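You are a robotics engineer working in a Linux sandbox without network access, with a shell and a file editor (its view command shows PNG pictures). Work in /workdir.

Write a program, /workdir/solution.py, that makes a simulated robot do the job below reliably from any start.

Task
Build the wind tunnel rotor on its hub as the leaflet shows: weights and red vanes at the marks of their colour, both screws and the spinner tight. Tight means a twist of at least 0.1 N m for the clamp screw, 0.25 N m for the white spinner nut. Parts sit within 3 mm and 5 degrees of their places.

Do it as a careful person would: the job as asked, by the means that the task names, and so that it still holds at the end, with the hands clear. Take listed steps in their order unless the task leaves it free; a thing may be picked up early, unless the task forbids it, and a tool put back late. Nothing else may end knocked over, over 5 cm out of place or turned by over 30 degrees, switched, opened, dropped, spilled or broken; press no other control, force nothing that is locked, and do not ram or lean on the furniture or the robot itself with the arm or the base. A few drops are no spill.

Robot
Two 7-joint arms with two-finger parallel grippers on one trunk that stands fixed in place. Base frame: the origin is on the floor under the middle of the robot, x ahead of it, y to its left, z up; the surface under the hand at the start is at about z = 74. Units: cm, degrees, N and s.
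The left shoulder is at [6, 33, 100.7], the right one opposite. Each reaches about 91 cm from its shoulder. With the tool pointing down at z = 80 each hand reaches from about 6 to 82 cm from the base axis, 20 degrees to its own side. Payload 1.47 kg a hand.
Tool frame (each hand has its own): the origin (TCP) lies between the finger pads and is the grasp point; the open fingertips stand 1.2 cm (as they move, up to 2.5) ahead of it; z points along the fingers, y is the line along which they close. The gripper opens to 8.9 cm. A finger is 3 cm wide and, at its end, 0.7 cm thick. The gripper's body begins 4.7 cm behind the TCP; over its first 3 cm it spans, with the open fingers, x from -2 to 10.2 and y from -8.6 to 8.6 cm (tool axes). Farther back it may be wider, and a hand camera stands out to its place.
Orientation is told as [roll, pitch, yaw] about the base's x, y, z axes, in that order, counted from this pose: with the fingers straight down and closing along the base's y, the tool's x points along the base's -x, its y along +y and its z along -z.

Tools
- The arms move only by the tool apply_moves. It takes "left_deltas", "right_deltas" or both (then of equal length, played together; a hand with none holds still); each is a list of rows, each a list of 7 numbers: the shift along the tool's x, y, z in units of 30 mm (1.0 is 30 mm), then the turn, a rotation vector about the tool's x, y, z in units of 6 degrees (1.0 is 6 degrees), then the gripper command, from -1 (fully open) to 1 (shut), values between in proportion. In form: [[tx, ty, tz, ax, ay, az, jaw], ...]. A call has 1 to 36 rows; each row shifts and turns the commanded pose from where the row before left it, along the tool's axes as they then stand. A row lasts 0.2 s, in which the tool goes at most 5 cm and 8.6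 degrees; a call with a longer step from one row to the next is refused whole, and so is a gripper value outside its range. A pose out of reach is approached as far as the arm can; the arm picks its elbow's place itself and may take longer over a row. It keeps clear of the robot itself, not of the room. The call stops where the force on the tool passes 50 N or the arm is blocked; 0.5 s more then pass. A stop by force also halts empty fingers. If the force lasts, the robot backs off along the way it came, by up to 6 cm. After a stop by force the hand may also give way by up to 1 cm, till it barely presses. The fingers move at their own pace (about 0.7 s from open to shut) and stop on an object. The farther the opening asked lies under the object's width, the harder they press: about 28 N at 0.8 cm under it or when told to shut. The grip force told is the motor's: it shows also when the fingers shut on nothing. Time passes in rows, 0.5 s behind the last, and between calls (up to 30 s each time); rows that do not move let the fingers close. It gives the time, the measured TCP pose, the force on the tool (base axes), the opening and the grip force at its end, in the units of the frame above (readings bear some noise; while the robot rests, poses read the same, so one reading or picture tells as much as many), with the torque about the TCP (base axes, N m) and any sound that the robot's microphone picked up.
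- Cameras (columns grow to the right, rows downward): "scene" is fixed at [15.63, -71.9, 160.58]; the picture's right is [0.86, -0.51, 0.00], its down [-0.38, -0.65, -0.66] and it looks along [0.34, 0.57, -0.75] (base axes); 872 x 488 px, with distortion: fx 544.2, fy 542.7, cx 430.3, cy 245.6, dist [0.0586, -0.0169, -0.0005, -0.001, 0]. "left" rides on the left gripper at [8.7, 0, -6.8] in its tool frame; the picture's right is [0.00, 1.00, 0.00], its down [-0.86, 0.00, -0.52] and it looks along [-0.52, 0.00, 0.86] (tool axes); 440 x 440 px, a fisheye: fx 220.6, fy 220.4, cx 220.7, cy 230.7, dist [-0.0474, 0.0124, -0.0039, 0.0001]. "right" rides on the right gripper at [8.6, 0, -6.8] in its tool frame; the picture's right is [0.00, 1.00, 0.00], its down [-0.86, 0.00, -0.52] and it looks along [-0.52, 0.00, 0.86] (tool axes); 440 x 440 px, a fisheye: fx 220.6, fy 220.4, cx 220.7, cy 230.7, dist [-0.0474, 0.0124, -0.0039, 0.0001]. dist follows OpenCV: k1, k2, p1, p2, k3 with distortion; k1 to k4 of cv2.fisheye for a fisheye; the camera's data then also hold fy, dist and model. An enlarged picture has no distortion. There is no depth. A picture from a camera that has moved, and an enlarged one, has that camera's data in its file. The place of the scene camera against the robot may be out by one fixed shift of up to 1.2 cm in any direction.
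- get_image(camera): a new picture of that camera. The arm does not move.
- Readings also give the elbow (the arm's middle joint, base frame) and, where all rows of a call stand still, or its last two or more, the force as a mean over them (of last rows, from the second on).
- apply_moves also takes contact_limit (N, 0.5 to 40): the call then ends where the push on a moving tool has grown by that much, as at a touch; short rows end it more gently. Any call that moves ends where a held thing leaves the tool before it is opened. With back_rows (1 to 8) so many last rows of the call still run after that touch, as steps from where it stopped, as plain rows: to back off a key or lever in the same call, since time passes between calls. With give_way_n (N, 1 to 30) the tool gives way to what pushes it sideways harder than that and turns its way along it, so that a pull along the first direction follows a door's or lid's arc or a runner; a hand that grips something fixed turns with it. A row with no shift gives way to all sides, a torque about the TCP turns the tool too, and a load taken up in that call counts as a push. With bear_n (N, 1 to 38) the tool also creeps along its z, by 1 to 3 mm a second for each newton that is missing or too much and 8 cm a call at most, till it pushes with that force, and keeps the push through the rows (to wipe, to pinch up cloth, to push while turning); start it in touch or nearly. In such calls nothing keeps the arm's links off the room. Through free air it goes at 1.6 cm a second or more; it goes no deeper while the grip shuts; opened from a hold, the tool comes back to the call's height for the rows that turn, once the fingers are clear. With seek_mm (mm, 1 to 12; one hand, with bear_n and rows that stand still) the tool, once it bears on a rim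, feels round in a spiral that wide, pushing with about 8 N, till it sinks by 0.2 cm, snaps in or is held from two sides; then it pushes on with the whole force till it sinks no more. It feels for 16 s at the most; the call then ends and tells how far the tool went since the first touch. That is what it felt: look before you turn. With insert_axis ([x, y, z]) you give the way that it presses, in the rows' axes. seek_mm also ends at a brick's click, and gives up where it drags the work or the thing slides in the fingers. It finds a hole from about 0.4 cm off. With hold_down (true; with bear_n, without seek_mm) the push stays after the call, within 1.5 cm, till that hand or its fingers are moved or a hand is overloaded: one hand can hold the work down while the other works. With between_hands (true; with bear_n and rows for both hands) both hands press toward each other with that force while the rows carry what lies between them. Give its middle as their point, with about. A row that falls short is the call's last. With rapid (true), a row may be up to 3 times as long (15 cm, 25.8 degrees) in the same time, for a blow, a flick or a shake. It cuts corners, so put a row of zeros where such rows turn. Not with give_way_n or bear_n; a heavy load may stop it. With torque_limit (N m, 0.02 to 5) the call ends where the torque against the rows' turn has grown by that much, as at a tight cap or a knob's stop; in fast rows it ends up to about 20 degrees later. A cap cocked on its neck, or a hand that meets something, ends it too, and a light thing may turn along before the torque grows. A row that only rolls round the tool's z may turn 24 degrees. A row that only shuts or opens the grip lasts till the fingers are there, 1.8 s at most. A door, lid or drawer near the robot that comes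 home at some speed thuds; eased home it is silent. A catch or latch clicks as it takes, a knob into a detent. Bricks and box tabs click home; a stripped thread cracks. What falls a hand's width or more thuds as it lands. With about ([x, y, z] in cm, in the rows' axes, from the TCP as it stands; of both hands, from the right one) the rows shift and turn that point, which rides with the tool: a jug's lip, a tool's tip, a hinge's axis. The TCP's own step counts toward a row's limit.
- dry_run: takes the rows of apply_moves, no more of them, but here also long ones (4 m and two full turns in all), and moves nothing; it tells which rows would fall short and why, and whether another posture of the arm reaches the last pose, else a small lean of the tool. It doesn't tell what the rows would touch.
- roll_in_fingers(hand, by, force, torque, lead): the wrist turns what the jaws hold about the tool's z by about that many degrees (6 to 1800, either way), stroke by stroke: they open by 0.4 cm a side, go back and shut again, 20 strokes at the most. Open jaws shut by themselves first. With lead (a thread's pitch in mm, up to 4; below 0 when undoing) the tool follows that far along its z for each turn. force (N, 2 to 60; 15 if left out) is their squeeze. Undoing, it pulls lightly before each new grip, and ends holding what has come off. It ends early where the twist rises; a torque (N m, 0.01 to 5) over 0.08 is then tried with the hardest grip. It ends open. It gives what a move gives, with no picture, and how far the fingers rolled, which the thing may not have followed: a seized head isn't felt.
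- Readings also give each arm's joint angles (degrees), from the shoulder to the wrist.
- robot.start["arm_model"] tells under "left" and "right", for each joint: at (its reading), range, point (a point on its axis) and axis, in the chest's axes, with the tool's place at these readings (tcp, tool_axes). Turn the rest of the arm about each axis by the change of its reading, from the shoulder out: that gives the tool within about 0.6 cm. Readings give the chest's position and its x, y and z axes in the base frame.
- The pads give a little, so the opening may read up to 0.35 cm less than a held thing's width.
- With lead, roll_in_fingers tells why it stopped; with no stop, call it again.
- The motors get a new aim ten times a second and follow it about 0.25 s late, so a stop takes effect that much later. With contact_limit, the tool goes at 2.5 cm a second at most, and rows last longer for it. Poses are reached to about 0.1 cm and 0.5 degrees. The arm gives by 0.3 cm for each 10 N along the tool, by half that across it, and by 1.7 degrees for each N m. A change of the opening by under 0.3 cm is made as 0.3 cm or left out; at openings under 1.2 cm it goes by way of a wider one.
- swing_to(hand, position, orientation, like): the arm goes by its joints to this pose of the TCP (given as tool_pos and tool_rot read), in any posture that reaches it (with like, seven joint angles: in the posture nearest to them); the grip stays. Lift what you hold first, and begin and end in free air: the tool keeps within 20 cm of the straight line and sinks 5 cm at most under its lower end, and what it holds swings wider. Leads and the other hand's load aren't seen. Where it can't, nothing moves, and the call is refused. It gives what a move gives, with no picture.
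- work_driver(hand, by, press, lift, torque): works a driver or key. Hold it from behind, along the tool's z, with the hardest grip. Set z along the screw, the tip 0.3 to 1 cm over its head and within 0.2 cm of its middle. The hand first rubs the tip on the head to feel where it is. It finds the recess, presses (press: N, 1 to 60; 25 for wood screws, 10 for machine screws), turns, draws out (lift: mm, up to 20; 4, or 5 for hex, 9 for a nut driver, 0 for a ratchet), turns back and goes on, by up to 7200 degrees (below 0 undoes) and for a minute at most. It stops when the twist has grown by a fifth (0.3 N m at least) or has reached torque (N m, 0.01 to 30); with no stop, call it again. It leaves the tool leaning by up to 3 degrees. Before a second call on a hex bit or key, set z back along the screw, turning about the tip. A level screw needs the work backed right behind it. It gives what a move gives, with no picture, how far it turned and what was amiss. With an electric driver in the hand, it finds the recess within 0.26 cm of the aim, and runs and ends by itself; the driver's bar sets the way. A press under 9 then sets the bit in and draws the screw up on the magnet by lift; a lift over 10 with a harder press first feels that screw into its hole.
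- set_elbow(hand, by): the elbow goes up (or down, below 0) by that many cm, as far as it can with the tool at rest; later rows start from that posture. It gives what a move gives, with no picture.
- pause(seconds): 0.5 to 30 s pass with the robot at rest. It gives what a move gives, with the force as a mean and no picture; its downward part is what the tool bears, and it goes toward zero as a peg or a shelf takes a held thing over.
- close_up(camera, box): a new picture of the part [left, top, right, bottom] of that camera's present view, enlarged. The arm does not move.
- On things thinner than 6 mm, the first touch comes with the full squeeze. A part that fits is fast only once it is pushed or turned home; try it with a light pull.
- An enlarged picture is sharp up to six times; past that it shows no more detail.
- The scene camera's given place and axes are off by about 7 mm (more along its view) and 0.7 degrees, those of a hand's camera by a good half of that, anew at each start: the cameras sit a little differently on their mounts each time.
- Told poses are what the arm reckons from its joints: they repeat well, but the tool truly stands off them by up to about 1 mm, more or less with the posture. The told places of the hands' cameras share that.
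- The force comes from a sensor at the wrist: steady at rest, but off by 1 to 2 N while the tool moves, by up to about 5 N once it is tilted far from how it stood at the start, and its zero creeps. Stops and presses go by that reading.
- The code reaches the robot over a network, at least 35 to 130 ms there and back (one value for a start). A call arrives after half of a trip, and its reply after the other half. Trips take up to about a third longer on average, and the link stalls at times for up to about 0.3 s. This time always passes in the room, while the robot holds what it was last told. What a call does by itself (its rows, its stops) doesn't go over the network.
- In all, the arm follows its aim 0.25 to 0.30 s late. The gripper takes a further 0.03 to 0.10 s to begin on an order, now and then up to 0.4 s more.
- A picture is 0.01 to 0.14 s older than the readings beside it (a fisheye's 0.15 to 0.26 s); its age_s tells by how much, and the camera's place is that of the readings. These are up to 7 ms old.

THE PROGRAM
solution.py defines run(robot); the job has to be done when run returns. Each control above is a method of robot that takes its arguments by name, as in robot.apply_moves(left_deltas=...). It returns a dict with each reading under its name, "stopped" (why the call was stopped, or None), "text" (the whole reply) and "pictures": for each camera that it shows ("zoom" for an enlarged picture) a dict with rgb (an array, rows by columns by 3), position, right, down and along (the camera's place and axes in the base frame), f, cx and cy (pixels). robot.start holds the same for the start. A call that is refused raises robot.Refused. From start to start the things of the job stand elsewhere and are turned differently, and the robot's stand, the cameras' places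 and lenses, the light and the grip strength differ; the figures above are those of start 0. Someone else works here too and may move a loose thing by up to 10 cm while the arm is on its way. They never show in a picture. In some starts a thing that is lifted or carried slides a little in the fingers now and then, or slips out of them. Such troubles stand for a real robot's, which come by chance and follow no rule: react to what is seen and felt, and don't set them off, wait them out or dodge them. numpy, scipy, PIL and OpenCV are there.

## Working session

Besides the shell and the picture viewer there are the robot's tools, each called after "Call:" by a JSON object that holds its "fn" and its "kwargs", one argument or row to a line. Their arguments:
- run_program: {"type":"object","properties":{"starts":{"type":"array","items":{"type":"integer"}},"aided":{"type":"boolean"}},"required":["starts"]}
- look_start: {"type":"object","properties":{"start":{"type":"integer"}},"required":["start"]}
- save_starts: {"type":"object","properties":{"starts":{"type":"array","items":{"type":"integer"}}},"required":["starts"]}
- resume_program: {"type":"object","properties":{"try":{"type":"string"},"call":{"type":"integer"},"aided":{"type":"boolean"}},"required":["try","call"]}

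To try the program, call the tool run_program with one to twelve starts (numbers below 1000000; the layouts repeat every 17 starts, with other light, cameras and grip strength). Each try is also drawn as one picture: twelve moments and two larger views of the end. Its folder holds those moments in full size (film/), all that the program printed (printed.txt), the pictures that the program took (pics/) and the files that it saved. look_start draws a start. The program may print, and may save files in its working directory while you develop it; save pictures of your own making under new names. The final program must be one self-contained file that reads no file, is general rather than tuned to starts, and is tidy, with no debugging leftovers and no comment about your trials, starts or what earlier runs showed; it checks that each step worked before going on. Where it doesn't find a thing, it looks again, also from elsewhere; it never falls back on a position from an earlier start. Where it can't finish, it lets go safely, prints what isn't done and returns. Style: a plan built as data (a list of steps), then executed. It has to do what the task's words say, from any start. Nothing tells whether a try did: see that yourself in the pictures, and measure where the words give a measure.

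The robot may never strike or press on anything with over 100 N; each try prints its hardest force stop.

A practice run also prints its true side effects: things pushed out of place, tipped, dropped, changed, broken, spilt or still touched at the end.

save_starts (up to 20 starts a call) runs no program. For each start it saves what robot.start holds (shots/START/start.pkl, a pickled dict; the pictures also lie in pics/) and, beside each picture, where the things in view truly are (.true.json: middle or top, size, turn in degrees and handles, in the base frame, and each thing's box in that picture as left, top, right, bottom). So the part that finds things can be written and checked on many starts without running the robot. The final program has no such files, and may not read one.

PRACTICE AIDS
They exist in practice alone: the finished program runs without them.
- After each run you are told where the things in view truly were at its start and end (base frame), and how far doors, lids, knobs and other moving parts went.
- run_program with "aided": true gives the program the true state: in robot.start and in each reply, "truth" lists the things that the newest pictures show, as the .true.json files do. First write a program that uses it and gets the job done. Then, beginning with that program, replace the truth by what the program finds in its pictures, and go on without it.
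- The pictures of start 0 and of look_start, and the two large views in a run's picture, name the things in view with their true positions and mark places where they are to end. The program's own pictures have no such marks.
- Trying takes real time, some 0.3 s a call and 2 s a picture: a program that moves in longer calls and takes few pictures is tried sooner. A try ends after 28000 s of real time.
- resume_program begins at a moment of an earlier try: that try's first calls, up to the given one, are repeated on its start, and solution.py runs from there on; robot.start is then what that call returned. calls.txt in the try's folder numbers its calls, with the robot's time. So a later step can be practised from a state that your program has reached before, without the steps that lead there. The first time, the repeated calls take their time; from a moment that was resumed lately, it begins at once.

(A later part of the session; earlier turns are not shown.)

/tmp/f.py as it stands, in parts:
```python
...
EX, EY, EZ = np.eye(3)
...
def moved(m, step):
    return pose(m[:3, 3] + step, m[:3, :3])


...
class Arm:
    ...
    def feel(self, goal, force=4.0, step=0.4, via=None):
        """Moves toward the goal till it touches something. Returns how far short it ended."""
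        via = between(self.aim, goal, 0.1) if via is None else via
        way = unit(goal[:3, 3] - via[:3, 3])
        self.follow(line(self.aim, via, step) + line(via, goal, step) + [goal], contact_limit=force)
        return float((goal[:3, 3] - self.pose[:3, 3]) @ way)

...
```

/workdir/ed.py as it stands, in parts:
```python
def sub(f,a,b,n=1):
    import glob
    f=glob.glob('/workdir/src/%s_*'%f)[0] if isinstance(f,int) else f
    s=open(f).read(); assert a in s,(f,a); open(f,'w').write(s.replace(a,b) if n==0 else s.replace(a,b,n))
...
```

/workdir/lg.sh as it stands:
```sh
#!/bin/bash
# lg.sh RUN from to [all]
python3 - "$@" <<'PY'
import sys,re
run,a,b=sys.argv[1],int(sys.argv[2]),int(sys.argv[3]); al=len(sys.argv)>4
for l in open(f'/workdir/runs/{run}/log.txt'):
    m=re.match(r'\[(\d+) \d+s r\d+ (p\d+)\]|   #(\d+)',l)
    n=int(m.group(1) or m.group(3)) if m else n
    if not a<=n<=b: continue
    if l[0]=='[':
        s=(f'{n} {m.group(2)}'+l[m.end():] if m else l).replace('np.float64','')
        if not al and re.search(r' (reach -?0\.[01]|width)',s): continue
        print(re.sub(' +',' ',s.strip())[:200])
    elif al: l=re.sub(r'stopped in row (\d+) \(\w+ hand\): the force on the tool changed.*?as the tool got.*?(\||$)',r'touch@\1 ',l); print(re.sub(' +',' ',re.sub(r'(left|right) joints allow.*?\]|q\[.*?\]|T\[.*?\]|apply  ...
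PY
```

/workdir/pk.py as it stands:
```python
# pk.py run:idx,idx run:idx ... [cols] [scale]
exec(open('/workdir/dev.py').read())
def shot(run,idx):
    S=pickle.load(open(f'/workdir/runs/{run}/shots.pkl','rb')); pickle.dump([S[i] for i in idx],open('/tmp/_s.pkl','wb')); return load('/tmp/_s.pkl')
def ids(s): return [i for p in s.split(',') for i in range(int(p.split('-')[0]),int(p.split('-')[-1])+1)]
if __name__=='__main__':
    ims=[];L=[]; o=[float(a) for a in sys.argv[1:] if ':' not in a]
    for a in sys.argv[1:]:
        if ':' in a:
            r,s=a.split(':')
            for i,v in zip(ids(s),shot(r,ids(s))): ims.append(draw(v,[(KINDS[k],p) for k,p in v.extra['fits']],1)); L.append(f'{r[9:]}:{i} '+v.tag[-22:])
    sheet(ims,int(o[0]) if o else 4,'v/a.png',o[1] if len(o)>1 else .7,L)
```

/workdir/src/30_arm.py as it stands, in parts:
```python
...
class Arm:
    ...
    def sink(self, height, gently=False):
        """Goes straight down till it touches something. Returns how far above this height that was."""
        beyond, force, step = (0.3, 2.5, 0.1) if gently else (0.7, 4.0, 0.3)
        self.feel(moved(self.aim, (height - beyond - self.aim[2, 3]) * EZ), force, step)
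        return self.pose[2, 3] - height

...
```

```bash
cd /workdir && cp -r src src_042 && cp src_041/60_handling.py src_041/70_job.py src/ && PYTHONPATH=. python3 - <<'E'
from ed import *
sub(30,"beyond, force, step = (0.3, 2.5, 0.1) if gently else (0.7, 4.0, 0.3)\n        self.feel(moved(self.aim, (height - beyond - self.aim[2, 3]) * EZ), force, step)",
 "force, step = (2.5, 0.1) if gently else (4.0, 0.3)\n        self.feel(moved(self.aim, (height - 0.7 - self.aim[2, 3]) * EZ), force, step)")
E
diff -r src_041 src | head -60; ./lg.sh 042_start109 735 1600 | grep -v "insert screw" | cut -c1-150 | head -120
```

```text
diff -r src_041/30_arm.py src/30_arm.py
80c80
<         return q is not None and np.abs(q - self.joints).max() > 60
---
>         return q is not None and np.abs(q - self.joints).max() > 40
142,143c142,143
<         beyond, force, step = (0.3, 2.5, 0.1) if gently else (0.7, 4.0, 0.3)
<         self.feel(moved(self.aim, (height - beyond - self.aim[2, 3]) * EZ), force, step)
---
>         force, step = (2.5, 0.1) if gently else (4.0, 0.3)
>         self.feel(moved(self.aim, (height - 0.7 - self.aim[2, 3]) * EZ), force, step)
diff -r src_041/55_routes.py src/55_routes.py
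7a8
> EDGE_MARGIN = 15    # how far from the bench's edge parts are best laid down or handed over
115c116
<                     (9, 14, 22), self.free_places(thing, MIDDLE, 4.0, 3), (0, 20), (0, -25, 25)):
---
>                     (9, 14, 22), self.free_places(thing, MIDDLE, 4.0, 5), (0, 20), (0, -25, 25)):
123c124
<         """Places on the bare bench with so much room round them, those near this point first."""
---
>         """Places on the bare bench with so much room round them, those near this point and off the edge first."""
128c129,130
<         rows, columns = np.nonzero(cv2.distanceTransform(bare, cv2.DIST_L2, 5)[::4, ::4] * survey.CELL > room)
---
>         free, inside = (cv2.distanceTransform(m, cv2.DIST_L2, 5)[::4, ::4] * survey.CELL for m in (bare, survey.bench))
>         rows, columns = np.nonzero(free > room)
129a132,133
>         cost = np.linalg.norm(spots[:, :2] - near, axis=1) + 2.5 * np.maximum(EDGE_MARGIN - inside[rows, columns], 0)
>         spots = spots[np.argsort(cost)]
131,132c135,136
<             places.append(spots[np.linalg.norm(spots[:, :2] - near, axis=1).argmin()])
<             spots = spots[np.linalg.norm(spots - places[-1], axis=1) > apart]
---
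>             places.append(spots[0])
>             spots = spots[np.linalg.norm(spots - spots[0], axis=1) > apart]
735 p154 STEP fit screw 1
744 p157 examined screw [60.04 11.02 74.43] [-0.07 0.01 0.03] 75.00 0.91
744 p157 route screw [59.98 11.03 74.46] [('left', 0.58, 0.5), ('right', 1.08, 3.9)]
746 p158 sight screw [-0. -0.01] 1.92 0.89
748 p159 sight screw [-0. 0.] 1.27 0.97
751 p159 TROUBLE fit screw 1 the screw slipped out of the left hand
751 p159 STEP fit screw 1
760 p162 examined screw [59.98 10.94 74.61] [ 0.17 2.29 -0.15] 75.00 0.75
769 p165 examined screw [60.14 13.23 74.46] [-0.02 -0.09 0. ] 75.00 0.84
769 p165 route screw [60.12 13.15 74.46] [('left', 0.58, 2.2), ('right', 1.08, 4.1)]
771 p166 sight screw [ 0.02 -0.03] 0.96 0.91
773 p167 sight screw [ 0.01 -0. ] 0.15 0.95
779 p169 handover [ 0. -0.05 0.01] [-0.14 0.08 0.01] 0.85
788 p169 stands out 0.25
790 p170 gauged [ 0.01 0.09 -0. ] 3.91 0.75
795 p170 STEP fit screw 2
795 p170 route screw [45.94 23.75 75.88] [('right', 1.08, 2.6)]
797 p171 sight screw [-0.03 0.3 ] 0.05 0.94
799 p172 sight screw [0.07 0.11] 0.05 0.96
805 p172 stands out 0.06
807 p173 gauged [0.1 0.1 0. ] 4.45 0.86
862 p173 stands out -0.24
864 p174 gauged [-0.04 0.05 -0. ] 6.69 0.87
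910 p174 stands out 0.03
912 p175 gauged [ 0.09 0.02 -0. ] 0.87 1.00
957 p175 TROUBLE fit screw 2 the screw does not go into its place
962 p175 STEP fit screw 2
972 p178 examined screw [ 70.29 -22.31 74.59] [ 0.12 0.09 -0.13] 75.00 0.03
990 p184 examined screw [ 70.76 -22.41 74.46]
999 p187 examined screw [ 52.09 -27.79 74.46] [ 2.03 -2.38 2.6 ] 75.00 0.02
1008 p190 examined screw [ 47.93 -15.03 77.06] [3.34 1.09 5.01] 73.50 0.22
1017 p193 examined screw [ 51.27 -13.95 82.07] [ 2.74 1.58 -0.67] 73.82 0.19
1121 p224 stock stand:0.37 drive:1.00 leafl:0.50 rack:0.68 tray:0.81 yello:0.84 green:0.72 spinn:0.75 screw:0.66
1130 p227 examined screw [ 70.78 -21.84 74.46] [ 0.13 -0.53 0. ] 75.00 0.12
1148 p233 examined screw [ 70.9 -22.48 74.46] [-0.21 0.24 0. ] 75.00 0.07
1160 p237 examined screw [ 56.51 -12.05 75.87] [-0.31 1.67 5.21] 75.00 0.34
1169 p240 examined screw [ 56.2 -10.37 81.08] [-2.05 -3.15 1.72] 75.00 0.15
1182 p244 examined screw [ 55. -11.76 81.08] [-2.9 -2.15 0. ] 75.00 0.32
1192 p247 examined screw [ 52.1 -13.91 81.08] [2.23 1.69 0. ] 75.00 0.08
1201 p250 examined screw [ 75.1 -26.1 74.46]
1212 p253 examined screw [78.53 60.72 74.46]
1221 p256 examined screw [45.91 23.76 75.97]
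1221 p256 TROUBLE fit screw 2 no screw is to be seen
1221 p256 STEP fit screw 2
1328 p287 stock stand:0.37 drive:1.00 leafl:0.42 rack:0.45 tray:0.82 yello:0.81 green:0.90 spinn:0.72 screw:0.72
1337 p290 examined screw [ 70.91 -21.86 74.46] [-0.56 -0.28 0. ] 75.00 0.18
1358 p296 examined screw [ 71.06 -22.02 74.46] [-0.76 -0.04 0. ] 75.00 0.40
1369 p299 examined screw [ 53.22 -27.99 74.46]
1378 p302 examined screw [58.51 -4.9 81.08] [ 0.61 -3.02 0. ] 75.00 0.09
1378 p302 route screw [ 70.29 -22.06 74.46] [('right', 0.58, 0.6), ('left', 1.08, 3.9)]
1380 p303 sight screw [ 0.33 -0.34] 0.35 0.60
1382 p304 sight screw [-0.63 -0.12] 0.21 0.68
1384 p305 sight screw [-0.04 -0. ] 0.85 0.51
1386 p306 sight screw [-0.82 -0.25] 0.49 0.71
1490 p337 stock stand:0.37 drive:1.00 leafl:0.46 rack:0.46 tray:0.84 yello:0.77 green:1.00 spinn:0.76 screw:0.65
1490 p337 STEP fit screw 2
1499 p340 examined screw [ 71.44 -21.93 74.46] [-0.12 -0.09 0. ] 75.00 0.80
1499 p340 route screw [ 71.33 -22.03 74.46] [('right', 0.58, 2.1), ('left', 1.08, 5.0)]
1501 p341 sight screw [ 0.03 -0.11] 2.64 0.70
1503 p342 sight screw [-0.04 -0.08] 4.49 0.94
1509 p344 handover [-0.32 0.1 0.1 ] [ 0.34 0.6 -0.04] 0.89
1518 p344 STEP fit screw 2
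1528 p347 examined screw [62. 14.1 74.56] [-0.25 -0.35 -0.1 ] 75.00 0.62
1528 p347 route screw [61.75 13.76 74.46] [('left', 0.58, 0.3), ('right', 1.08, 4.1)]
1530 p348 sight screw [0.08 0.03] 0.17 0.91
1532 p349 sight screw [-0.02 -0. ] 0.93 0.90
1538 p351 handover [-0.07 0.02 0.02] [-0.01 0.76 -0.06] 0.98
1547 p351 stands out 0.23
1549 p352 gauged [ 0.36 0.11 -0. ] 8.47 0.97
1557 p352 TROUBLE fit screw 2 the screw slipped out of the right hand
1558 p352 STEP fit screw 2
1568 p355 examined screw [49.76 -9.91 82.85] [-0.08 0.03 -0.39] 0.00 0.85
1568 p355 STEP tighten screw 1
1577 p358 examined driver [ 59.1 -47.43 85.55] [-0.07 0.09 0. ] 0.00 0.66
1577 p358 route driver [ 59.03 -47.34 85.55] [('right', 4.2, (0.5))]
1579 p359 sight driver [ 0.14 -0. ] 0.66 0.96
1581 p360 sight driver [0.06 0.14] 1.29 0.74
1585 p361 load [0.13 0.14 0.07] 0.00 0.93
1590 p363 load2 [0.2 0.15 0.06] 0.32 0.65 1
1592 p363 stands out -0.00
1594 p364 aim [ 0.18 -0.14] [0.01 0.01] 0.32
1594 p364 TROUBLE tighten screw 1 the screw is not to be made out in its hole
1595 p364 route driver [48.99 -1.16 96.64] [('right', 4.2, 0.3)]
1598 p365 load [ 0.01 -0.02 0.01] 0.00 0.91
1600 p365 insert driver 5.65 [-0.2 0.7 -2.7] [0.02 0.08]
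```

```bash
cd /workdir && export OMP_NUM_THREADS=1 && python3 pk.py 042_start109:175-177,224-226,287-289,337-339 6 0.6 && cat runs/042_start109/printed.txt | tail -20; ls runs/042_start109
```

```text
fit black vane 1: the clamp disc is not where it was
fit black vane 3: the black vane slipped out of the right hand
fit screw 1: the screw slipped out of the left hand
fit screw 2: the screw does not go into its place
fit screw 2: no screw is to be seen
fit screw 2: the fingers closed to 0.0 cm, which is not the screw's width
fit screw 2: the fingers closed to 0.0 cm, which is not the screw's width
fit screw 2: the screw slipped out of the right hand
tighten screw 1: the screw is not to be made out in its hole
stop
real 2576 cpu 266
calls.txt
film
film.png
log.txt
pics
printed.txt
shots.pkl
solution.py
states.pkl
```

View /workdir/v/a.png

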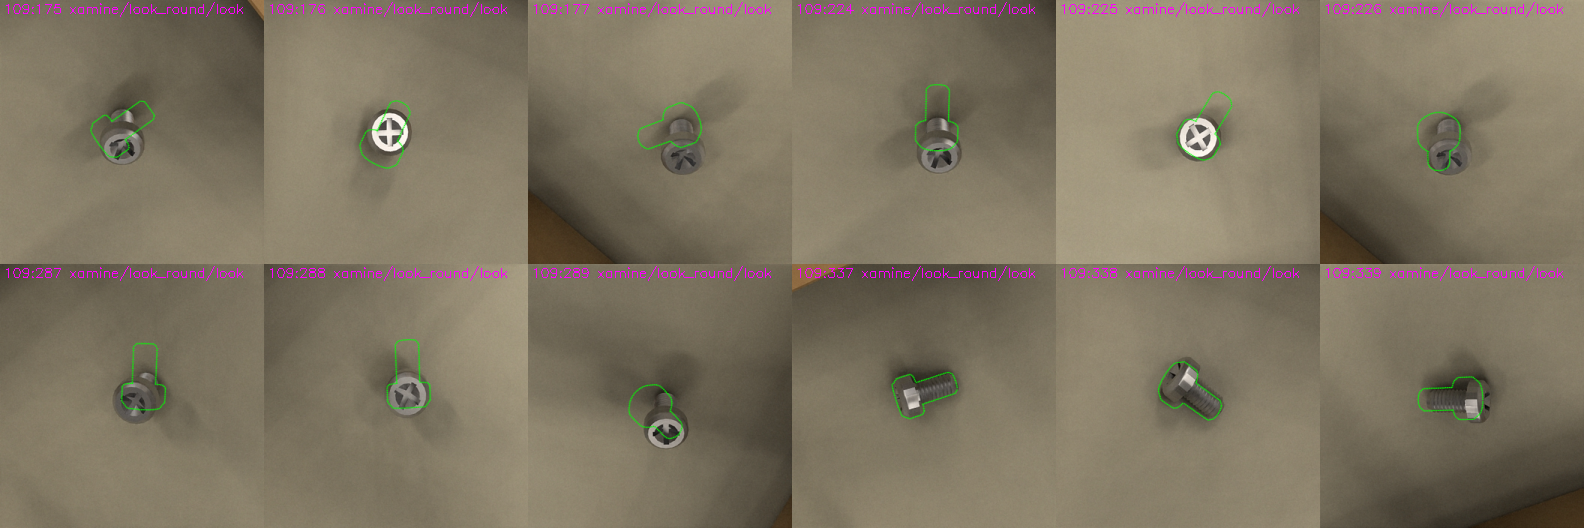

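```bash
cd /workdir && sed -n 150,296p src/40_find.py; sed -n 1,68p src/28_kinds.py | sed -n 30,68p; cat dev.py; cat t69.py
```

```text
def exposure(views, thing, known):
    """The share of a thing that the known ones do not hide in these views."""
    points = put(thing.where, thing.kind.skin[:, :3])
    return float(np.mean([~np.any([other.hides(points, view.eye) for other in known], 0) for view in views] or 0))


def weigh(views, kind, guess, freedom, search, known):
    """The thing that fits these views best near the guess, with a quality from 0 to 1."""
    mark = kind.marked(guess)
    clear = [view for view in best_views(views, middle_of(mark), 4)
             if kind is not BRASS_WEIGHT or presence([view], "glare", mark) < 0.5]
    views = best_views(clear or views, middle_of(mark))
    where, share = fit(views, kind.features, guess, freedom, 0.35, search, known)
    if kind in (TRAY_KIND, CLAMP):      # only their holes tell which way round they lie
        share = (share + fit(views, kind.features[1:], where, (0.2, 0.2, 0, 0, 0, 1), 0.15, 0, known)[1]) / 2
    return Thing(kind, where, share * min(1.0, 2 * presence(views, kind.colour, kind.marked(where))))


def is_new(thing, known):
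    return all(norm(thing.middle - other.middle) > 0.5 + 0.5 * min(thing.kind.radius, other.kind.radius)
               for other in known if other.kind.radius < 2 * thing.kind.radius)


def footing(thing, known, propped):
    """How likely it is, from 0 to 1, that the bench and the known things bear a thing in this pose.

    A vane is borne on both sides of its balance point. A round part leans only on a prop and sinks into no top.
    """
    kind, points = thing.kind, thing.kind.skin

    def room(things, part=points, floor=BENCH):
        return clearance(things, part, [thing.where], floor=floor)
    needs_prop = propped and (kind.round or kind is CLAMP)
    if room(known, floor=0 if needs_prop else BENCH) > 0.7:
        return 0.0
    if kind in VANES:
        root = points[:, 0] < BALANCE_POINT
        return 1 - 0.4 * ramp(max(room(known, points[root]), room(known, points[~root])), 0.5, 1.0)
    return float(not kind.round or room([t for t in known if t.kind in LEDGES]) > -0.5)


def in_holders(survey, kind, known, seats=()):
    """What may be parts of this kind at their places in the tray or the rack, or in these seats."""
    holder, slots = SLOTS.get(kind, (None, []))
    places = [*seats, *(thing.where @ slot for thing in known if thing.kind is holder for slot in slots)]
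    freedom = PLAY_IN_SLOT.get(kind, (0.1, 0.1, 0, 0, 0, 0 if kind.round else 2))
    return [weigh(survey.views, kind, where, freedom, 0, known) for where in places
            if is_new(Thing(kind, where), known) and presence(survey.views, kind.colour, kind.marked(where)) > 0.2]


def lying_near(views, kind, guess, known, propped):
    """The thing that lies near the guess, flat or propped up by something."""
    freedom = (1, 1, 2, 15, 15, 15) if propped else (1, 1, 0, 0, 0, 10)
    search = 2.0 if propped else 2.5 if kind is LEAFLET else 0.6
    thing = weigh(views, kind, guess, freedom, search, known)
    in_sight = min(1.0, 0.3 + 1.4 * exposure(best_views(views, thing.middle), thing, known))
    thing.quality = (thing.quality * in_sight - 0.08 * propped) * footing(thing, known, propped)
    if kind.round and thing.corners[:, 2].min() < BENCH:
        thing.where = kind.settled(thing.where)
    return thing


def lying_about(survey, kind, known, propped=False):
    """What may be things of this kind lying on the survey's floor."""
    matches = [match for rest in kind.rests for match in survey.matches(kind, kind.settled(rest, survey.floor), 3)]
    things = []
    for (score, where), spin in itertools.product(matches, SPINS.get(kind, (0,))):
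        centre = pose(middle_of(kind.marked(where)))
        where = centre @ turn(z=spin) @ inv(centre) @ where
        faces_away = kind is LEAFLET and where[:2, 0] @ unit(where[:2, 3]) < 0.4
        if score > 0.55 * max(s for s, _ in matches) and not faces_away and is_new(Thing(kind, where), known):
            things.append(lying_near(survey.views, kind, where, known, propped))
            things[-1].quality *= min(1.0, 0.3 + 1.3 * score)
    return things


def rolled_over(views, vane, known):
    """The other ways in which a vane may lie along the same line."""
    return [lying_near(views, vane.kind, vane.where @ BLADE_AXIS @ turn(x=roll) @ inv(BLADE_AXIS), known, True)
            for roll in range(0, 360, 30)]


def on_end(views, screw, known):
    """The same screw standing on its tip or on its head, if one of these rare poses fits very well."""
    neck, floor = pose(put(screw.where, SHANK * EZ)), screw.corners[:, 2].min()
    things = (lying_near(views, screw.kind, screw.kind.settled(neck @ turn(y=tilt), floor), known, False)
              for tilt in (0, 180))
    return [thing for thing in things if thing.quality > 0.87]


def on_ledges(views, kind, known):
    """What may be parts of this kind that have fallen onto the tray, the rack, the hub or the disc."""
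    things = []
    for bearer in (t for t in known if t.kind in LEDGES and kind in GRIPS):
        seeing = [view for view in views if silhouette(view, bearer.pieces, 0.1).any()]
        middle, half = bearer.middle[:2], bearer.kind.radius + 2 * kind.radius
        if len(seeing) > 1:
            survey = Survey(seeing, middle - half, middle + half, known, bearer.where[2, 3] + LEDGES[bearer.kind])
            things += lying_about(survey, kind, known) + lying_about(survey, kind, known, propped=True)
    return things


def spot(survey, kind, count, known):
    """Up to count things of this kind that are not among the known ones."""
    found, maybe = [], in_holders(survey, kind, known)

    def accept(least, sure_from=0.45):
        before = len(found)
        for thing in sorted(maybe, key=lambda t: -t.quality):
            if len(found) < count and thing.quality > least and is_new(thing, known + found):
                thing.sure = thing.quality > sure_from and tilt_of(thing.where) < 1 and kind is not CLAMP
                found.append(thing)
                survey.cover([thing])
        return len(found) > before

    accept(0.4)
    while len(found) < count:
        maybe += lying_about(survey, kind, known + found)
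        if not accept(0.12 if kind is LEAFLET else 0.25):
            maybe += on_ledges(survey.views, kind, known + found)
            accept(0.3, sure_from=1)
            break
    return found


def identify(views, kind, place, known, seats):
    """The likeliest thing of this kind in close views of a place, or None."""
    half = kind.radius + 6
    survey = Survey(views, place[:2] - half, place[:2] + half, [t for t in known if t.kind is not HUB])
    best = Thing(kind, None, 0.0)
    for search in (lambda: in_holders(survey, kind, known, seats) + lying_about(survey, kind, known),
                   lambda: lying_about(survey, kind, known, propped=True) + on_ledges(views, kind, known),
                   lambda: rolled_over(views, best, known) if kind in VANES and best.quality else [],
                   lambda: on_end(views, best, known) if kind is CLAMP_SCREW and best.quality else []):
        for thing in search() if best.quality < 0.75 else ():
            if kind.colour == "metal":      # any shadow looks a little like it
                thing.quality *= ramp(thing.quality, 0.2, 0.65)
            if kind is CLAMP_SCREW and thing.quality > best.quality:
                thing.quality *= ramp(grain(views, thing, known), 0.015, 0.035)
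            best = max(best, thing, key=lambda t: t.quality)
    return best if best.quality else None


def in_fingers(own, other, kind, guess, hide, askew=0.0):
    """Where a held thing is, by the views of the hand that holds it and of the other: (pose, share found).
    [circle(r, x, y, TRAY_HEIGHT) for holes in TRAY_HOLES.values() for x, y, r in holes], "any")])
RACK_KIND = Kind("rack", RACK, "not bench", [(RACK, "wood"), ([box(-1.7, 1.7, -16.8, 16.8, 2.6, 2.6)], "any")])
STAND_KIND = Kind("stand", STAND, "wood", [(STAND, "wood"), (placed(IN_STAND, [DRIVER_BODY]), "orange")])
DRIVER = Kind("driver", DRIVER_SHAPE, "orange", [([DRIVER_BODY], "orange"), ([BIT_TIP], "any")],
              rests=((90, 0),), mark=[box(-2.1, 2.1, -2.1, 2.1, 22.1, 22.1)])
BLUE_WEIGHT = Kind("blue weight", WEIGHT, "blue", rests=STANDING_OR_LYING, alike=reversible(2.8))
BRASS_WEIGHT = Kind("brass weight", WEIGHT, "yellow", None, STANDING_OR_LYING, [circle(0.7, z=2.7)], reversible(2.8))
DOWEL = Kind("dowel pin", PIN, "metal", [(PIN, "any")], STANDING_OR_LYING, [circle(0.55, z=4.4)], reversible(4.4))
RED_VANE = Kind("red vane", VANE, "red", rests=VANE_RESTS)
BLACK_VANE = Kind("black vane", VANE, "black", rests=VANE_RESTS)
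VANES = (RED_VANE, BLACK_VANE)
DISC_OUTLINE = [DISC[0] + 0.16 * EZ, DISC[1]]
DISC_HOLES = [circle(r, s * x, s * y, 0.38) for s in (1, -1) for r, x, y in ((0.38, 3.6, 0), (0.7, 0, 3.6))]
CLAMP = Kind("clamp disc", DISC, "white", [(DISC_OUTLINE, "any"), (DISC_HOLES, "any")], alike=BOTH_WAYS)
CLAMP_SCREW = Kind("screw", SCREW, "metal", [(SCREW, "any")], rests=((0, 75),), alike=ROUND)
YELLOW = Kind("yellow ring", YELLOW_RING, "yellow", alike=ROUND)
GREEN = Kind("green ring", GREEN_RING, "green", alike=ROUND)
NUT = Kind("spinner", SPINNER, "white", [(SPINNER, "any")], rests=((0, 106), (0, 0)), alike=ROUND)

# The places in the tray and the rack where each sort of part is kept.
SLOTS = {kind: (TRAY_KIND, [shift(x, y, z) for x, y, _ in TRAY_HOLES[holes]])
         for kind, holes, z in ((BLUE_WEIGHT, "weight", 0.6), (BRASS_WEIGHT, "weight", 0.6), (DOWEL, "pin", 0.6),
                                (CLAMP_SCREW, "screw", 1.12))}
SLOTS[RED_VANE] = SLOTS[BLACK_VANE] = (RACK_KIND, RACK_SLOTS)
SLOTS[DRIVER] = (STAND_KIND, [IN_STAND @ turn(z=spin) for spin in (0, -28, 28)])
PLAY_IN_SLOT = {DRIVER: (0.4, 0.4, 0, 0, 0, 8), CLAMP_SCREW: (0.1, 0.1, 0.15, 0, 0, 0)}
# The heights of the tops that a part may fall onto, and the spots on them that could be taken for a part.
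LEDGES = {TRAY_KIND: TRAY_HEIGHT, RACK_KIND: RACK_HEIGHT, HUB: 0, CLAMP: DISC_THICKNESS}
SOCKET = box(-1.1, 1.1, -0.7, 0.7, 0, 0)
SPOTS = {TRAY_KIND: [circle(r, x, y) for holes in TRAY_HOLES.values() for x, y, r in holes],
         RACK_KIND: [SOCKET + slot[1, 3] * EY for slot in RACK_SLOTS],
         HUB: [*HUB_MARKS[0][0], *RED_MARKS, *(circle(0.8) + place for place in PIN_HOLES),
               *(put(socket, SOCKET) for socket in SOCKETS)],
         CLAMP: [hole * (1, 1, 0) for hole in DISC_HOLES]}
# The turns that a thing's colour alone, seen from above, does not tell apart.
SPINS = {LEAFLET: (0, 180), TRAY_KIND: (0, 180), RACK_KIND: (0, 180), CLAMP_SCREW: range(0, 360, 60),
         CLAMP: range(0, 180, 12)}
STOCK = ((LEAFLET, 1), (CLAMP, 1), (RACK_KIND, 1), (TRAY_KIND, 1), (YELLOW, 1), (GREEN, 1), (RED_VANE, 2),
         (BLACK_VANE, 6), (NUT, 1), (BLUE_WEIGHT, 2), (BRASS_WEIGHT, 2), (DOWEL, 2), (CLAMP_SCREW, 2))
import glob,pickle,sys
for _f in sorted(glob.glob('/workdir/src/*.py')): exec(compile(open(_f).read(),_f,'exec'))
yaw_of=lambda m:heading(m[:3,0])
from scipy.optimize import least_squares
np.set_printoptions(precision=3,suppress=True,linewidth=150)
def load(path):
    out=[]
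    for s in pickle.load(open(path,'rb')):
        t=s['told']
        v=View(dict(rgb=cv2.imdecode(s['png'],1),right=t[:3,0],down=t[:3,1],along=t[:3,2],position=t[:3,3],f=s['f'][0],fy=s['f'][1],cx=s['centre'][0],cy=s['centre'][1],model=s['model'],dist=s['dist']))
        v.tag=s['tag']; v.tool=s['tool']; v.hand=s['hand']; v.mount=s['mount']; v.width=s['width']; v.q=s['q']; v.extra=s
        if s.get('fix') is not None: v.correct(s['fix'])
        if 'balance' in s: v.balance=s['balance']; v.fingers=placed(v.tool,finger_pieces(v.width)+[PALM])
        out.append(v)
    return out
def sheet(ims,nc,out,sc=1,labels=None):
    ims=[cv2.resize(np.ascontiguousarray(i),None,fx=sc,fy=sc,interpolation=cv2.INTER_AREA if sc<1 else cv2.INTER_CUBIC) for i in ims]
    ims=[cv2.cvtColor(i,cv2.COLOR_GRAY2RGB) if i.ndim==2 else i for i in ims]
    for k,i in enumerate(ims): cv2.putText(i,str(k if labels is None else labels[k]),(3,13),0,0.45,(255,0,255),1)
    H=max(i.shape[0] for i in ims); W=max(i.shape[1] for i in ims)
    ims=[cv2.copyMakeBorder(i,0,H-i.shape[0],0,W-i.shape[1],0) for i in ims]
    while len(ims)%nc: ims.append(np.zeros_like(ims[0]))
    cv2.imwrite(out,np.vstack([np.hstack(ims[i:i+nc]) for i in range(0,len(ims),nc)])[:,:,::-1])
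class Fake:
    def __init__(s,n): s.start=pickle.load(open(f'/workdir/shots/{n}/start.pkl','rb'))
def survey_of(n,tag='survey'):
    al=load(f'/workdir/data/s{n}.pkl')
    for h in ('left','right'):
        b=white_balance([v for v in al if v.hand==h and v.tag.startswith('survey')])
        for v in al:
            if v.hand==h: v.balance=b; v.fingers=placed(v.tool,finger_pieces(v.width)+[PALM])
    return [v for v in al if v.tag.startswith(tag)]
import json,time
def truth_of(n):
    T={}
    for f in glob.glob(f'/workdir/shots/{n%17}/pics/*.true.json'):
        for t in json.load(open(f))['things']: T[tuple(t['centre'])]=t
    return list(T.values())
KINDS={k.name:k for k in globals().values() if isinstance(k,Kind)}
def draw(v,things,sc=2,col=(0,255,0),feat=True):
    im=cv2.resize(v.rgb,None,fx=sc,fy=sc,interpolation=cv2.INTER_CUBIC)
    for k,w in things:
        for shape,_ in (k.features if feat else [(k.shape,0)]):
            p,_=outline(v,shape,w,3.0)
            for q in v.project(put(w,p)):
                if v.shows(q): cv2.circle(im,tuple(np.int32(((q+.5)*sc-.5)*4)),2,col,-1,cv2.LINE_AA,2)
    return im
def world_of(n): return [Thing(KINDS[a],b) for a,b in pickle.load(open(f'/workdir/data/w{n}.pkl','rb'))]

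def trace(*a): print(*a)
def note(*a): pass
def states(run): return pickle.load(open(f'/workdir/runs/{run}/states.pkl','rb'))
def workplace(run,n=None,cls=None):
    S=states(run); r=Fake(0); r.start=S.pop('start'); s=S[n or max(S)]; w=(cls or globals().get('Job',Workplace))(r)
    src=open('/workdir/exp/common.py').read(); exec(src[src.index('def restore'):src.index('STATES={}')],globals()); restore(w,s); return w
def show(run,idx,nc=4,out='v/a.png',sc=1):
    vs=load(f'/workdir/runs/{run}/shots.pkl'); idx=[i for i in idx if i<len(vs)]
    sheet([draw(vs[i],[(KINDS[k],p) for k,p in vs[i].extra['fits']],1) for i in idx],nc,out,sc,['%d %s'%(i,vs[i].tag[-30:]) for i in idx])
# all candidates of an examination: t69.py run:p
exec(open('t58.py').read().split("\nif __name")[0])
_l=lying_near
def lying_near(views,kind,guess,known,propped):
    t=_l(views,kind,guess,known,propped)
    if t.quality>.4: print('  ',propped,t.middle,round(tilt_of(guess)),'->',round(tilt_of(t.where)),round(t.quality,2))
    return t
for run,p,k,place,s,T in cases():
    if f'{run}:{p}' in sys.argv[1:]:
        f='/tmp/_e%d.pkl'%os.getpid(); pickle.dump(s,open(f,'wb')); V=load(f); K=[Thing(KINDS[a],w) for a,w in T]
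        b=identify(V,KINDS[k],place,K,[]); print(run,p,k,b and (b.middle,round(tilt_of(b.where)),round(b.quality,2)))
```

```bash
cd /workdir && sed -n 150,313p src/50_cell.py
```

```text
    def vantage(self, arm, target, toward, distance, screens):
        """A clear pose from which the arm's camera sees the target past the screens, or None."""
        other = self.other(arm)
        points, things = arm.skin, self.obstacles() + (other.bulk if other.load else [])
        screens = [thing for thing in screens if thing.distance(np.r_[target, 0][None], 1) > 0]
        clear = (where for where in arm.viewpoints(target, toward, distance)[:900]
                 if not any(thing.hides(target[None], put(where, arm.camera[:3, 3])) for thing in screens)
                 and clearance(things, points, [where], 2.5, 2.5) >= 2.5 and self.elbow_room(arm, [where], 3) >= 3)
        return next((where for where in itertools.islice(clear, 12)
                     if not other.load or self.best_way(arm, where).spare >= 0), None)

    def look(self, arm, target, toward, distance, border, screens=()):
        """Goes and takes a picture; the list is empty if there is no place to take it from."""
        arm.opening = arm.opening if arm.load else FULL_OPENING
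        where = self.vantage(arm, np.asarray(target, float), toward, distance, screens)
        if where is not None:
            with contextlib.suppress(OutOfReach):
                self.travel(arm, where, 0.5)
                arm.follow([arm.aim])
                return [arm.close_up(target, border)]
        return []

    def look_round(self, place, distance, border):
        """Pictures of a place from above and from two sides, by the nearer arm; after a setback from other sides."""
        arm = min(self.arms, key=lambda a: norm(place - a.chain.shoulder) + 100 * bool(a.load))
        views = []
        for aside, elevation in ((-90, 58), (0, 90), (90, 58), (180, 50), (0, 58)):
            toward = slant(arm.bearing(place) + aside + wrap(50 * self.setbacks, 180), elevation)
            for view in self.look(arm, place, toward, distance, border, self.obstacles()) if len(views) < 3 else ():
                views += [view] if all(norm(view.eye - other.eye) > 0.2 * distance for other in views) else []
        return views

    def scan(self, xs, ys, distance, border):
        """Pictures from above a grid of places, each taken by the arm on its side."""
        views = {arm: [] for arm in self.arms}
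        for column, y in enumerate(ys):
            arm = self.arms[int(y < 0)]
            for x in xs[::1 if column % 2 else -1]:
                views[arm] += self.look(arm, (x, y, BENCH), EZ, distance, border)
        return views

    def calibrate(self, arm, guess):
        """Finds the hub's pose for this arm, and with it how the arm's camera sits."""
        centre, bearing = guess[:3, 3], arm.bearing(guess[:3, 3])
        views = []
        for azimuth, elevation in ((-110, 38), (-60, 68), (0, 45), (60, 68), (110, 38)):
            views += self.look(arm, centre, slant(bearing + azimuth, elevation), 26, 9.5)
        where, _ = fit(views, HUB_MARKS, guess, (2, 2, 0.05, 0, 0, 5), 0.4, 2.0, arm=arm)
        where[2, 3] = guess[2, 3]
        where, share = fit(views, HUB_MARKS, where, (1, 1, 0.05, 0, 0, 2), 0.2, 0,
                           [Thing(HUB, moved(where, -0.3 * EZ))], arm=arm)
        trace("calibrated", arm.name, where[:3, 3], round(heading(where[:3, 0]), 1), round(share, 2), arm.fix[:3, 3], len(views))
        if share < 0.6:
            raise Trouble("the hub's marks are not clear")
        arm.hub = where
        return views

    def find_hub(self, overviews, others):
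        score, guess = max((spot_hub(overview) for overview in overviews), key=lambda found: found[0])
        trace("hub", round(score, 2))
        if score < 0.003:
            raise Lost("the hub is not to be seen")
        self.things = [Thing(HUB, guess), *others]
        for arm in self.arms[::-1]:
            views = self.calibrate(arm, guess)
        blue = [presence(views, "blue", placed(arm.hub, [circle(1.2) + p])) for p in HUB_RINGS]
        self.blue_holes = list(np.argsort(blue)[2:])
        self.hub = self.things[0].where = arm.hub
        self.things[0].fitted = True

    def stand_at(self, place):
        """Looks for the driver's stand under this place."""
        arm = self.arms[int(place[1] < 0)]
        views = [view for side in (-90, 90)
                 for view in self.look(arm, place, slant(arm.bearing(place) + side, 75), 36, 13)]
        if not views:
            return None
        tried = []
        for _, top in Survey(views, place[:2] - 20, place[:2] + 20).matches(DRIVER, shift(z=BENCH) @ IN_STAND, 1):
            for spin in range(0, 180, 30):
                guess = top @ turn(z=spin) @ inv(IN_STAND)
                tried.append(Thing(STAND_KIND, *fit(views, STAND_KIND.features, guess, (1, 1, 0, 0, 0, 15), 0.8, 1.2)))
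        stand = max(tried, key=lambda t: t.quality, default=None)
        note(views, STAND_KIND, stand.where) if stand else None
        trace("stand", place, stand and stand.quality)
        return stand if stand and stand.quality > 0.35 else None

    def find_driver(self, overview):
        """The driver's stand and the driver in it."""
        height = BENCH + 16
        orange = cv2.GaussianBlur(overview.plan("orange", height)[0], (0, 0), 8)
        places = (place for _, place in itertools.islice(overview.peaks(orange, height, 15), 3))
        stand = next(filter(None, map(self.stand_at, places)), None)
        return [stand, Thing(DRIVER, stand.where @ IN_STAND)] if stand else []

    def take_stock(self):
        """Looks over the whole bench, each time from other places, and finds all that is not fitted."""
        self.rounds += 1
        offset = 6.0 * (self.rounds % 3 - 1)
        near, far = (self.scan([x + offset], np.arange(40, -66, -26.0)[::way], 56, 42)
                     for x, way in ((56, -1), (80, 1)))
        wide = {arm: near[arm] + far[arm] for arm in self.arms}
        known = [t for t in self.things if t.fitted]
        for arm in self.arms if not known else ():
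            arm.balance[:] = white_balance(near[arm])
        overview = Survey(sum(wide.values(), []), *AREA).find_bench()
        tools = self.loose(STAND_KIND) + self.loose(DRIVER) if known and self.loose(DRIVER) else []
        if not known:
            tall = self.find_driver(overview) + spot(overview, LEAFLET, 1, [])
            self.find_hub([Survey(views, *AREA) for views in near.values()], tall)
            for arm in self.arms:
                for view in wide[arm]:
                    view.correct(arm.fix)
            overview = Survey(overview.views, *AREA).find_bench()
        known = [t for t in self.things if t.fitted] + (tools or self.find_driver(overview))
        known += spot(overview, LEAFLET, 1, [])
        ys = known[0].middle[1] + offset + np.arange(57, -58, -19.0)
        views = sum(self.scan(np.array([38, 57, 76]) - offset / 2, ys, 42, 20).values(), [])
        self.survey = Survey(views, *AREA, known).find_bench()
        for kind, count in STOCK:
            missing = count - sum(t.kind is kind for t in known)
            found = spot(self.survey, kind, missing, known) if missing else []
            unseen = [Thing(kind, t.where) for t in self.loose(kind) if is_new(t, known + found)]
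            known += (found + unseen)[:missing]
        self.things = known
        trace("stock", " ".join(f"{t.kind.name[:5]}:{t.quality:.2f}" for t in known if not t.fitted))

    def examine(self, kind, place, seats=()):
        """Looks closely at a place, and once more at a find that lies off its middle. Returns the find, if any."""
        for _ in range(2):
            views = self.look_round(place, 15 + 1.7 * kind.radius, kind.radius + 2.5)
            best = identify(views, kind, place, self.obstacles(), seats) if len(views) > 1 else None
            trace("examined", kind.name, place, *((best.middle - place, tilt_of(best.where), best.quality) if best else ()))
            note(views, kind, best.where) if best else None
            if not best or best.quality < 0.15 or norm(best.middle - place) < 2.2:
                break
            place = best.middle
        return Thing(kind, best.where, best.quality, True) if best and best.quality > 0.35 else None

    def pick_out(self, kind, survey, best=None):
        """Examines the likeliest places in a survey till a find is beyond doubt. Returns the best find, if any."""
        for maybe in spot(survey, kind, 3, self.obstacles()):
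            if not best or best.quality < BEYOND_DOUBT:
                best = max(best, self.examine(kind, maybe.middle), key=lambda t: t.quality if t else 0)
        return best

    def reckon_falls(self):
        """Takes what was lost in mid-air to have fallen straight down."""
        for thing in (t for t in self.obstacles() if not t.sure and not t.fitted):
            while clearance(self.obstacles(thing), thing.kind.skin, [thing.where]) > 0.3:
                thing.where = moved(thing.where, -0.3 * EZ)

    def make_sure(self, thing, *seats):
        """Finds a thing again: at its place, in a seat right under it or near by. Forgets it if it is not there."""
        self.things.remove(thing)
        kind, place = thing.kind, thing.middle
        above = [place - put(seat, kind.middle) for seat in seats]
        found = self.examine(kind, place, [s for s, d in zip(seats, above) if norm(d[:2]) < 2 and d[2] > -0.3])
        views = self.look_round(place, 36, 18) if not found or found.quality < BEYOND_DOUBT else []
        if views:
            found = self.pick_out(kind, Survey(views, place[:2] - 22, place[:2] + 22, self.obstacles()), found)
        self.things += [found] if found else []
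        return found
```

```bash
cd /workdir && cat t58.py; cat t59.py | head -30; for r in 120 118 108; do echo == $r; ./lg.sh 042_start$r 600 1600 | grep -v "insert screw" | grep -E "TROUBLE|examined|route screw|aim|handover|driven" | cut -c1-150 | head -50; done
```

```text
# examinations replayed: t58.py kind-prefix [out.pkl]
exec(open('pk.py').read().split("if __name")[0])
import re,os
def trace(*a): pass
def cases():
    if os.path.exists('data/ex.pkl'): return pickle.load(open('data/ex.pkl','rb'))
    out=[]
    for f in sorted(sum((glob.glob(f'runs/{r}_*/log.txt') for r in ('025','026','032','036','037')),[])):
        S=None; run=f.split('/')[1]; ST=states(run); ST.pop('start')
        for l in open(f):
            m=re.match(r'\[(\d+) .*? p(\d+)\] examined ([a-z ]+) \[(.*)',l)
            if not m: continue
            n,p,k,t=m.groups(); p=int(p); v=[float(x) for x in re.findall(r'-?\d+\.\d*',t)]; S=S or pickle.load(open(f[:-7]+'shots.pkl','rb'))
            s=[x for x in S[p-3:p] if 'examine' in x['tag'] and int(n)-x['call']<14]
            if len(s)<2: continue
            T=[(a,b) for a,b,*_ in ST[max(c for c in ST if c<=int(n))]['things']]
            T=[(a,b) for a,b in T if not(a==k and norm(put(b,KINDS[a].middle)-v[:3])<3)]
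            out.append((run,p,k,np.array(v[:3]),s,T))
    pickle.dump(out,open('data/ex.pkl','wb')); return out
np.set_printoptions(precision=2)
def replay(prefix):
    R={}
    for run,p,k,place,s,T in cases():
        if not k.startswith(tuple(prefix.split(','))): continue
        f='/tmp/_e%d.pkl'%os.getpid(); pickle.dump(s,open(f,'wb')); b=identify(load(f),KINDS[k],place,[Thing(KINDS[a],w) for a,w in T],[])
        R[run,p,k]=b and (b.middle,tilt_of(b.where),b.quality,heading(b.where[:3,0]))
    return R
if __name__=='__main__':
    if len(sys.argv)>3: exec(sys.argv[3])
    pickle.dump(replay(sys.argv[1]),open(sys.argv[2],'wb'))
import pickle,sys,numpy as np
np.set_printoptions(precision=2,suppress=True)
A,B=(pickle.load(open(f,'rb')) for f in sys.argv[1:3]); f=lambda r:r and f'{r[0]} {r[1]:.0f} q{r[2]:.2f}'
for k in A:
    a,b=A[k],B[k]
    if len(sys.argv)>3 or bool(a)!=bool(b) or a and max(a[2],b[2])>.3 and (np.abs(a[0]-b[0]).max()>.08 or abs(a[2]-b[2])>.1): print(*k,f(a),'->',f(b))
print(len(A),[np.percentile([r[2] for r in R.values() if r],[10,25,50,75]) for R in (A,B)])
== 120
608 p125 route screw [40.57 7.89 75.85] [('right', 1.08, (2.7))]
714 p129 route screw [39.5 11.98 75.86] [('right', 1.08, 2.7)]
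874 p134 TROUBLE fit screw 2 the screw does not go into its place
888 p137 examined screw [ 76.7 -29.02 74.6 ] [ 0.6 -0.39 -0.14] 75.00 0.19
906 p143 examined screw [ 77.16 -29.03 74.46] [ 0.19 -0.42 0. ] 75.00 0.14
916 p146 examined screw [ 65.77 -13.28 81.05] [-0.9 -2.95 1.72] 75.00 0.04
928 p150 examined screw [ 63.88 -18.22 80.78] [-2.21 -4.43 1.98] 75.00 0.10
1041 p184 examined screw [ 77.29 -29.19 74.46] [ 0.11 -0.26 0. ] 75.00 0.13
1059 p190 examined screw [ 77.17 -29.01 74.46] [ 0.19 -0.43 0. ] 75.00 0.17
1068 p193 examined screw [ 64.02 -19.55 81.05] [-2.14 -1.25 0.11] 86.54 0.00
1077 p196 examined screw [ 62.3 -21.1 81.05] [-0.75 -1.24 1.34] 58.57 0.01
1087 p199 examined screw [39.59 11.99 75.96]
1098 p202 examined screw [ 48.39 -14.12 82.77] [-0.57 -0.62 0. ] 75.00 0.03
1107 p205 examined screw [ 48.45 -14.27 81.76] [ 0.33 -3.76 -0.08] 74.27 0.12
1107 p205 TROUBLE fit screw 2 no screw is to be seen
1221 p239 examined screw [ 77.24 -28.81 74.46] [ 0.22 -0.09 0. ] 75.00 0.21
1239 p245 examined screw [ 77.08 -28.99 74.46] [0.43 0.1 0. ] 75.00 0.23
1250 p248 examined screw [ 60.8 -22.74 77.06] [2.43 2.64 5.71] 75.00 0.28
1259 p251 examined screw [ 63.23 -20.1 82.77] [-1.55 -1.93 -1.35] 71.32 0.03
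1268 p254 examined screw [ 63.86 -18.13 81.05] [0.93 3.06 1.72] 75.00 0.01
1277 p257 examined screw [ 64.4 -16.89 82.26] [-1.8 -4.11 0.51] 75.00 0.08
1286 p260 examined screw [57.66 -7.58 82.77] [-4.1 -0.2 0. ] 75.00 0.40
1295 p263 examined screw [53.57 -7.78 82.77] [3.58 0.18 0. ] 75.00 0.08
1304 p266 examined screw [ 48.29 -14.4 82.77] [-0.47 -0.01 0. ] 75.00 0.02
1304 p266 TROUBLE fit screw 2 no screw is to be seen
1418 p300 examined screw [ 77.49 -29.15 74.46] [-0.4 0.03 0.32] 0.00 0.88
1418 p300 route screw [ 77.09 -29.11 74.78] [('right', 1.08, 1.8)]
1470 p306 examined driver [ 83.58 -51.76 85.55] [-0.08 0.02 0. ] 0.00 0.85
1481 p310 handover [ 0.01 0.24 -0.14] [ 0.22 -0.43 0.66] 0.74
1490 p312 handover [ 0.1 -0.09 0.23] [-0.19 0.03 0.91] 0.80
1501 p314 aim [0.03 0.11] [-0.02 -0.05] 0.90
1504 p314 driven -0.06
1511 p316 aim [0.02 0.03] [-0.01 -0.05] 0.97
1513 p316 driven -0.05
1520 p318 handover [-0.15 -0.49 0.15] [-1.4 0.09 -1.09] 0.60
1529 p320 handover [-0.04 0.44 -0.03] [ 1.51 -0.02 0.15] 0.80
== 118
623 p126 examined clamp disc [53.02 35.98 75. ] [ 0.07 -0.09 0.05] 0.00 0.84
650 p132 examined screw [30.95 8.14 74.46] [ 0.12 -0.06 0. ] 75.00 0.89
650 p132 route screw [31.07 8.08 74.46] [('right', 1.08, 0.5)]
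671 p137 examined screw [46.99 21.05 74.47] [-0.04 -0.06 -0.01] 75.00 0.84
671 p137 route screw [46.95 20.99 74.46] [('right', 0.58, 0.2), ('left', 1.08, 4.1)]
683 p141 handover [-0.1 0.05 0.05] [-0.11 0.4 0.04] 1.00
706 p142 route screw [40.55 23.22 75.83] [('right', 1.08, 2.7)]
872 p147 TROUBLE fit screw 2 the screw does not go into its place
886 p150 examined screw [ 48.89 -37.84 74.38] [0.38 0.2 0.08] 75.00 0.86
886 p150 route screw [ 49.27 -37.64 74.46] [('right', 0.58, 2.1), ('left', 1.08, 3.9)]
889 p151 TROUBLE fit screw 2 the fingers met something on their way to the screw
899 p154 examined screw [ 49.42 -37.76 74.46] [-0.14 0.09 0. ] 75.00 0.44
917 p160 examined screw [ 49.27 -37.69 74.46] [0.07 0. 0. ] 75.00 0.44
928 p163 examined screw [ 64.73 -26.48 77.06]
939 p166 examined screw [ 65.66 -25.96 77.06]
939 p166 route screw [ 49.34 -37.69 74.46] [('right', 0.58, 1.9), ('left', 1.08, 4.2)]
944 p167 TROUBLE fit screw 2 the fingers met something on their way to the screw
1061 p201 examined screw [ 49.33 -37.68 74.46] [-0.01 -0.03 0. ] 75.00 0.59
1061 p201 route screw [ 49.33 -37.71 74.46] [('right', 0.58, 3.1), ('left', 1.08, 4.9)]
1074 p205 handover [-0.11 -0.09 -0.09] [-0.42 0.18 -0. ] 0.93
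1228 p208 TROUBLE fit screw 2 the screw does not go into its place
1243 p211 examined screw [70. 3.07 74.18] [0.28 0.31 0.28] 75.00 0.38
1261 p217 examined screw [70.22 3.38 74.46] [-0.15 0.08 0. ] 75.00 0.45
1273 p221 examined screw [56.15 3.4 81.09] [-1.93 2.07 1.72] 75.00 0.14
1282 p224 examined screw [58.78 0.15 82.81] [-0.01 -3.5 -1.56] 72.32 0.21
1293 p227 examined screw [58.77 -3.35 81.25] [-0.16 -0.79 1.56] 75.00 0.04
1293 p227 route screw [70.07 3.46 74.46] [('left', 1.3, 3.9)]
1320 p234 examined screw [46.97 22.96 74.41] [-0.14 0.28 0.05] 75.00 0.89
1320 p234 route screw [46.83 23.24 74.46] [('left', 0.58, (0.6)), ('right', 1.08, 4.0)]
1330 p238 handover [-0.08 0.03 -0.01] [-0.18 0.02 0.01] 0.93
1345 p239 TROUBLE fit screw 2 the screw slipped out of the right hand
1355 p242 examined screw [50.73 -5.17 82.89] [ 0.14 -0.32 -0.3 ] 0.00 0.98
1366 p245 examined driver [ 71.12 -42.17 85.55] [-0.05 -0. 0. ] 0.00 0.89
1379 p249 aim [-0.03 -0.09] [-0.04 -0.01] 0.87
1381 p249 driven -0.03
1388 p251 aim [-0.04 -0.06] [-0.08 0. ] 0.94
1393 p251 driven -0.00
1410 p255 TROUBLE fit yellow ring 1 the yellow ring is not where it was
1419 p258 examined yellow ring [41.91 48.17 74.9 ]
1437 p264 examined yellow ring [39.7 57.65 74.9 ] [-0.13 0.03 0. ] 0.00 0.87
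== 108
630 p125 examined clamp disc [73.31 12.42 75.05] [ 0.06 -0.01 0. ] 0.00 0.90
656 p131 examined screw [45.39 3.12 74.46] [0.05 0.04 0. ] 75.00 0.89
656 p131 route screw [45.44 3.16 74.46] [('left', 0.58, 0.2), ('right', 1.08, 3.9)]
666 p135 handover [-0.01 -0.08 -0.09] [ 0.03 -0.63 -0.04] 0.98
782 p137 route screw [57.75 18.92 75.84] [('left', 1.08, 7.6)]
801 p140 TROUBLE fit screw 2 the screw slipped out of the left hand
812 p143 examined screw [ 60.22 -14.55 82.97] [-0.14 0.31 -0.42] 0.00 1.00
821 p146 examined driver [ 59.19 -52.8 85.55] [ 0.01 -0.07 0. ] 0.00 0.72
833 p150 aim [0.03 0.07] [ 0.04 -0.03] 0.52
833 p150 TROUBLE tighten screw 1 the screw is not to be made out in its hole
851 p154 examined screw [60.39 -7.03 82.61] [ 0.12 -0.9 0.18] 75.00 0.79
851 p154 route screw [60.51 -7.92 82.8 ] [('left', 1.3, 8.1)]
874 p159 examined screw [62.91 16.98 74.28] [-0.07 -0.1 0.18] 75.00 0.75
874 p159 route screw [62.84 16.88 74.46] [('left', 0.58, 0.5), ('right', 1.08, 3.9)]
884 p163 handover [-0. -0.03 -0.03] [-0.46 -0.25 0.02] 0.95
955 p168 aim [-0.13 0.32] [-0.04 0. ] 0.84
957 p168 driven -0.04
969 p172 aim [0.09 0.12] [-0.03 0. ] 0.97
974 p172 driven -0.03
```

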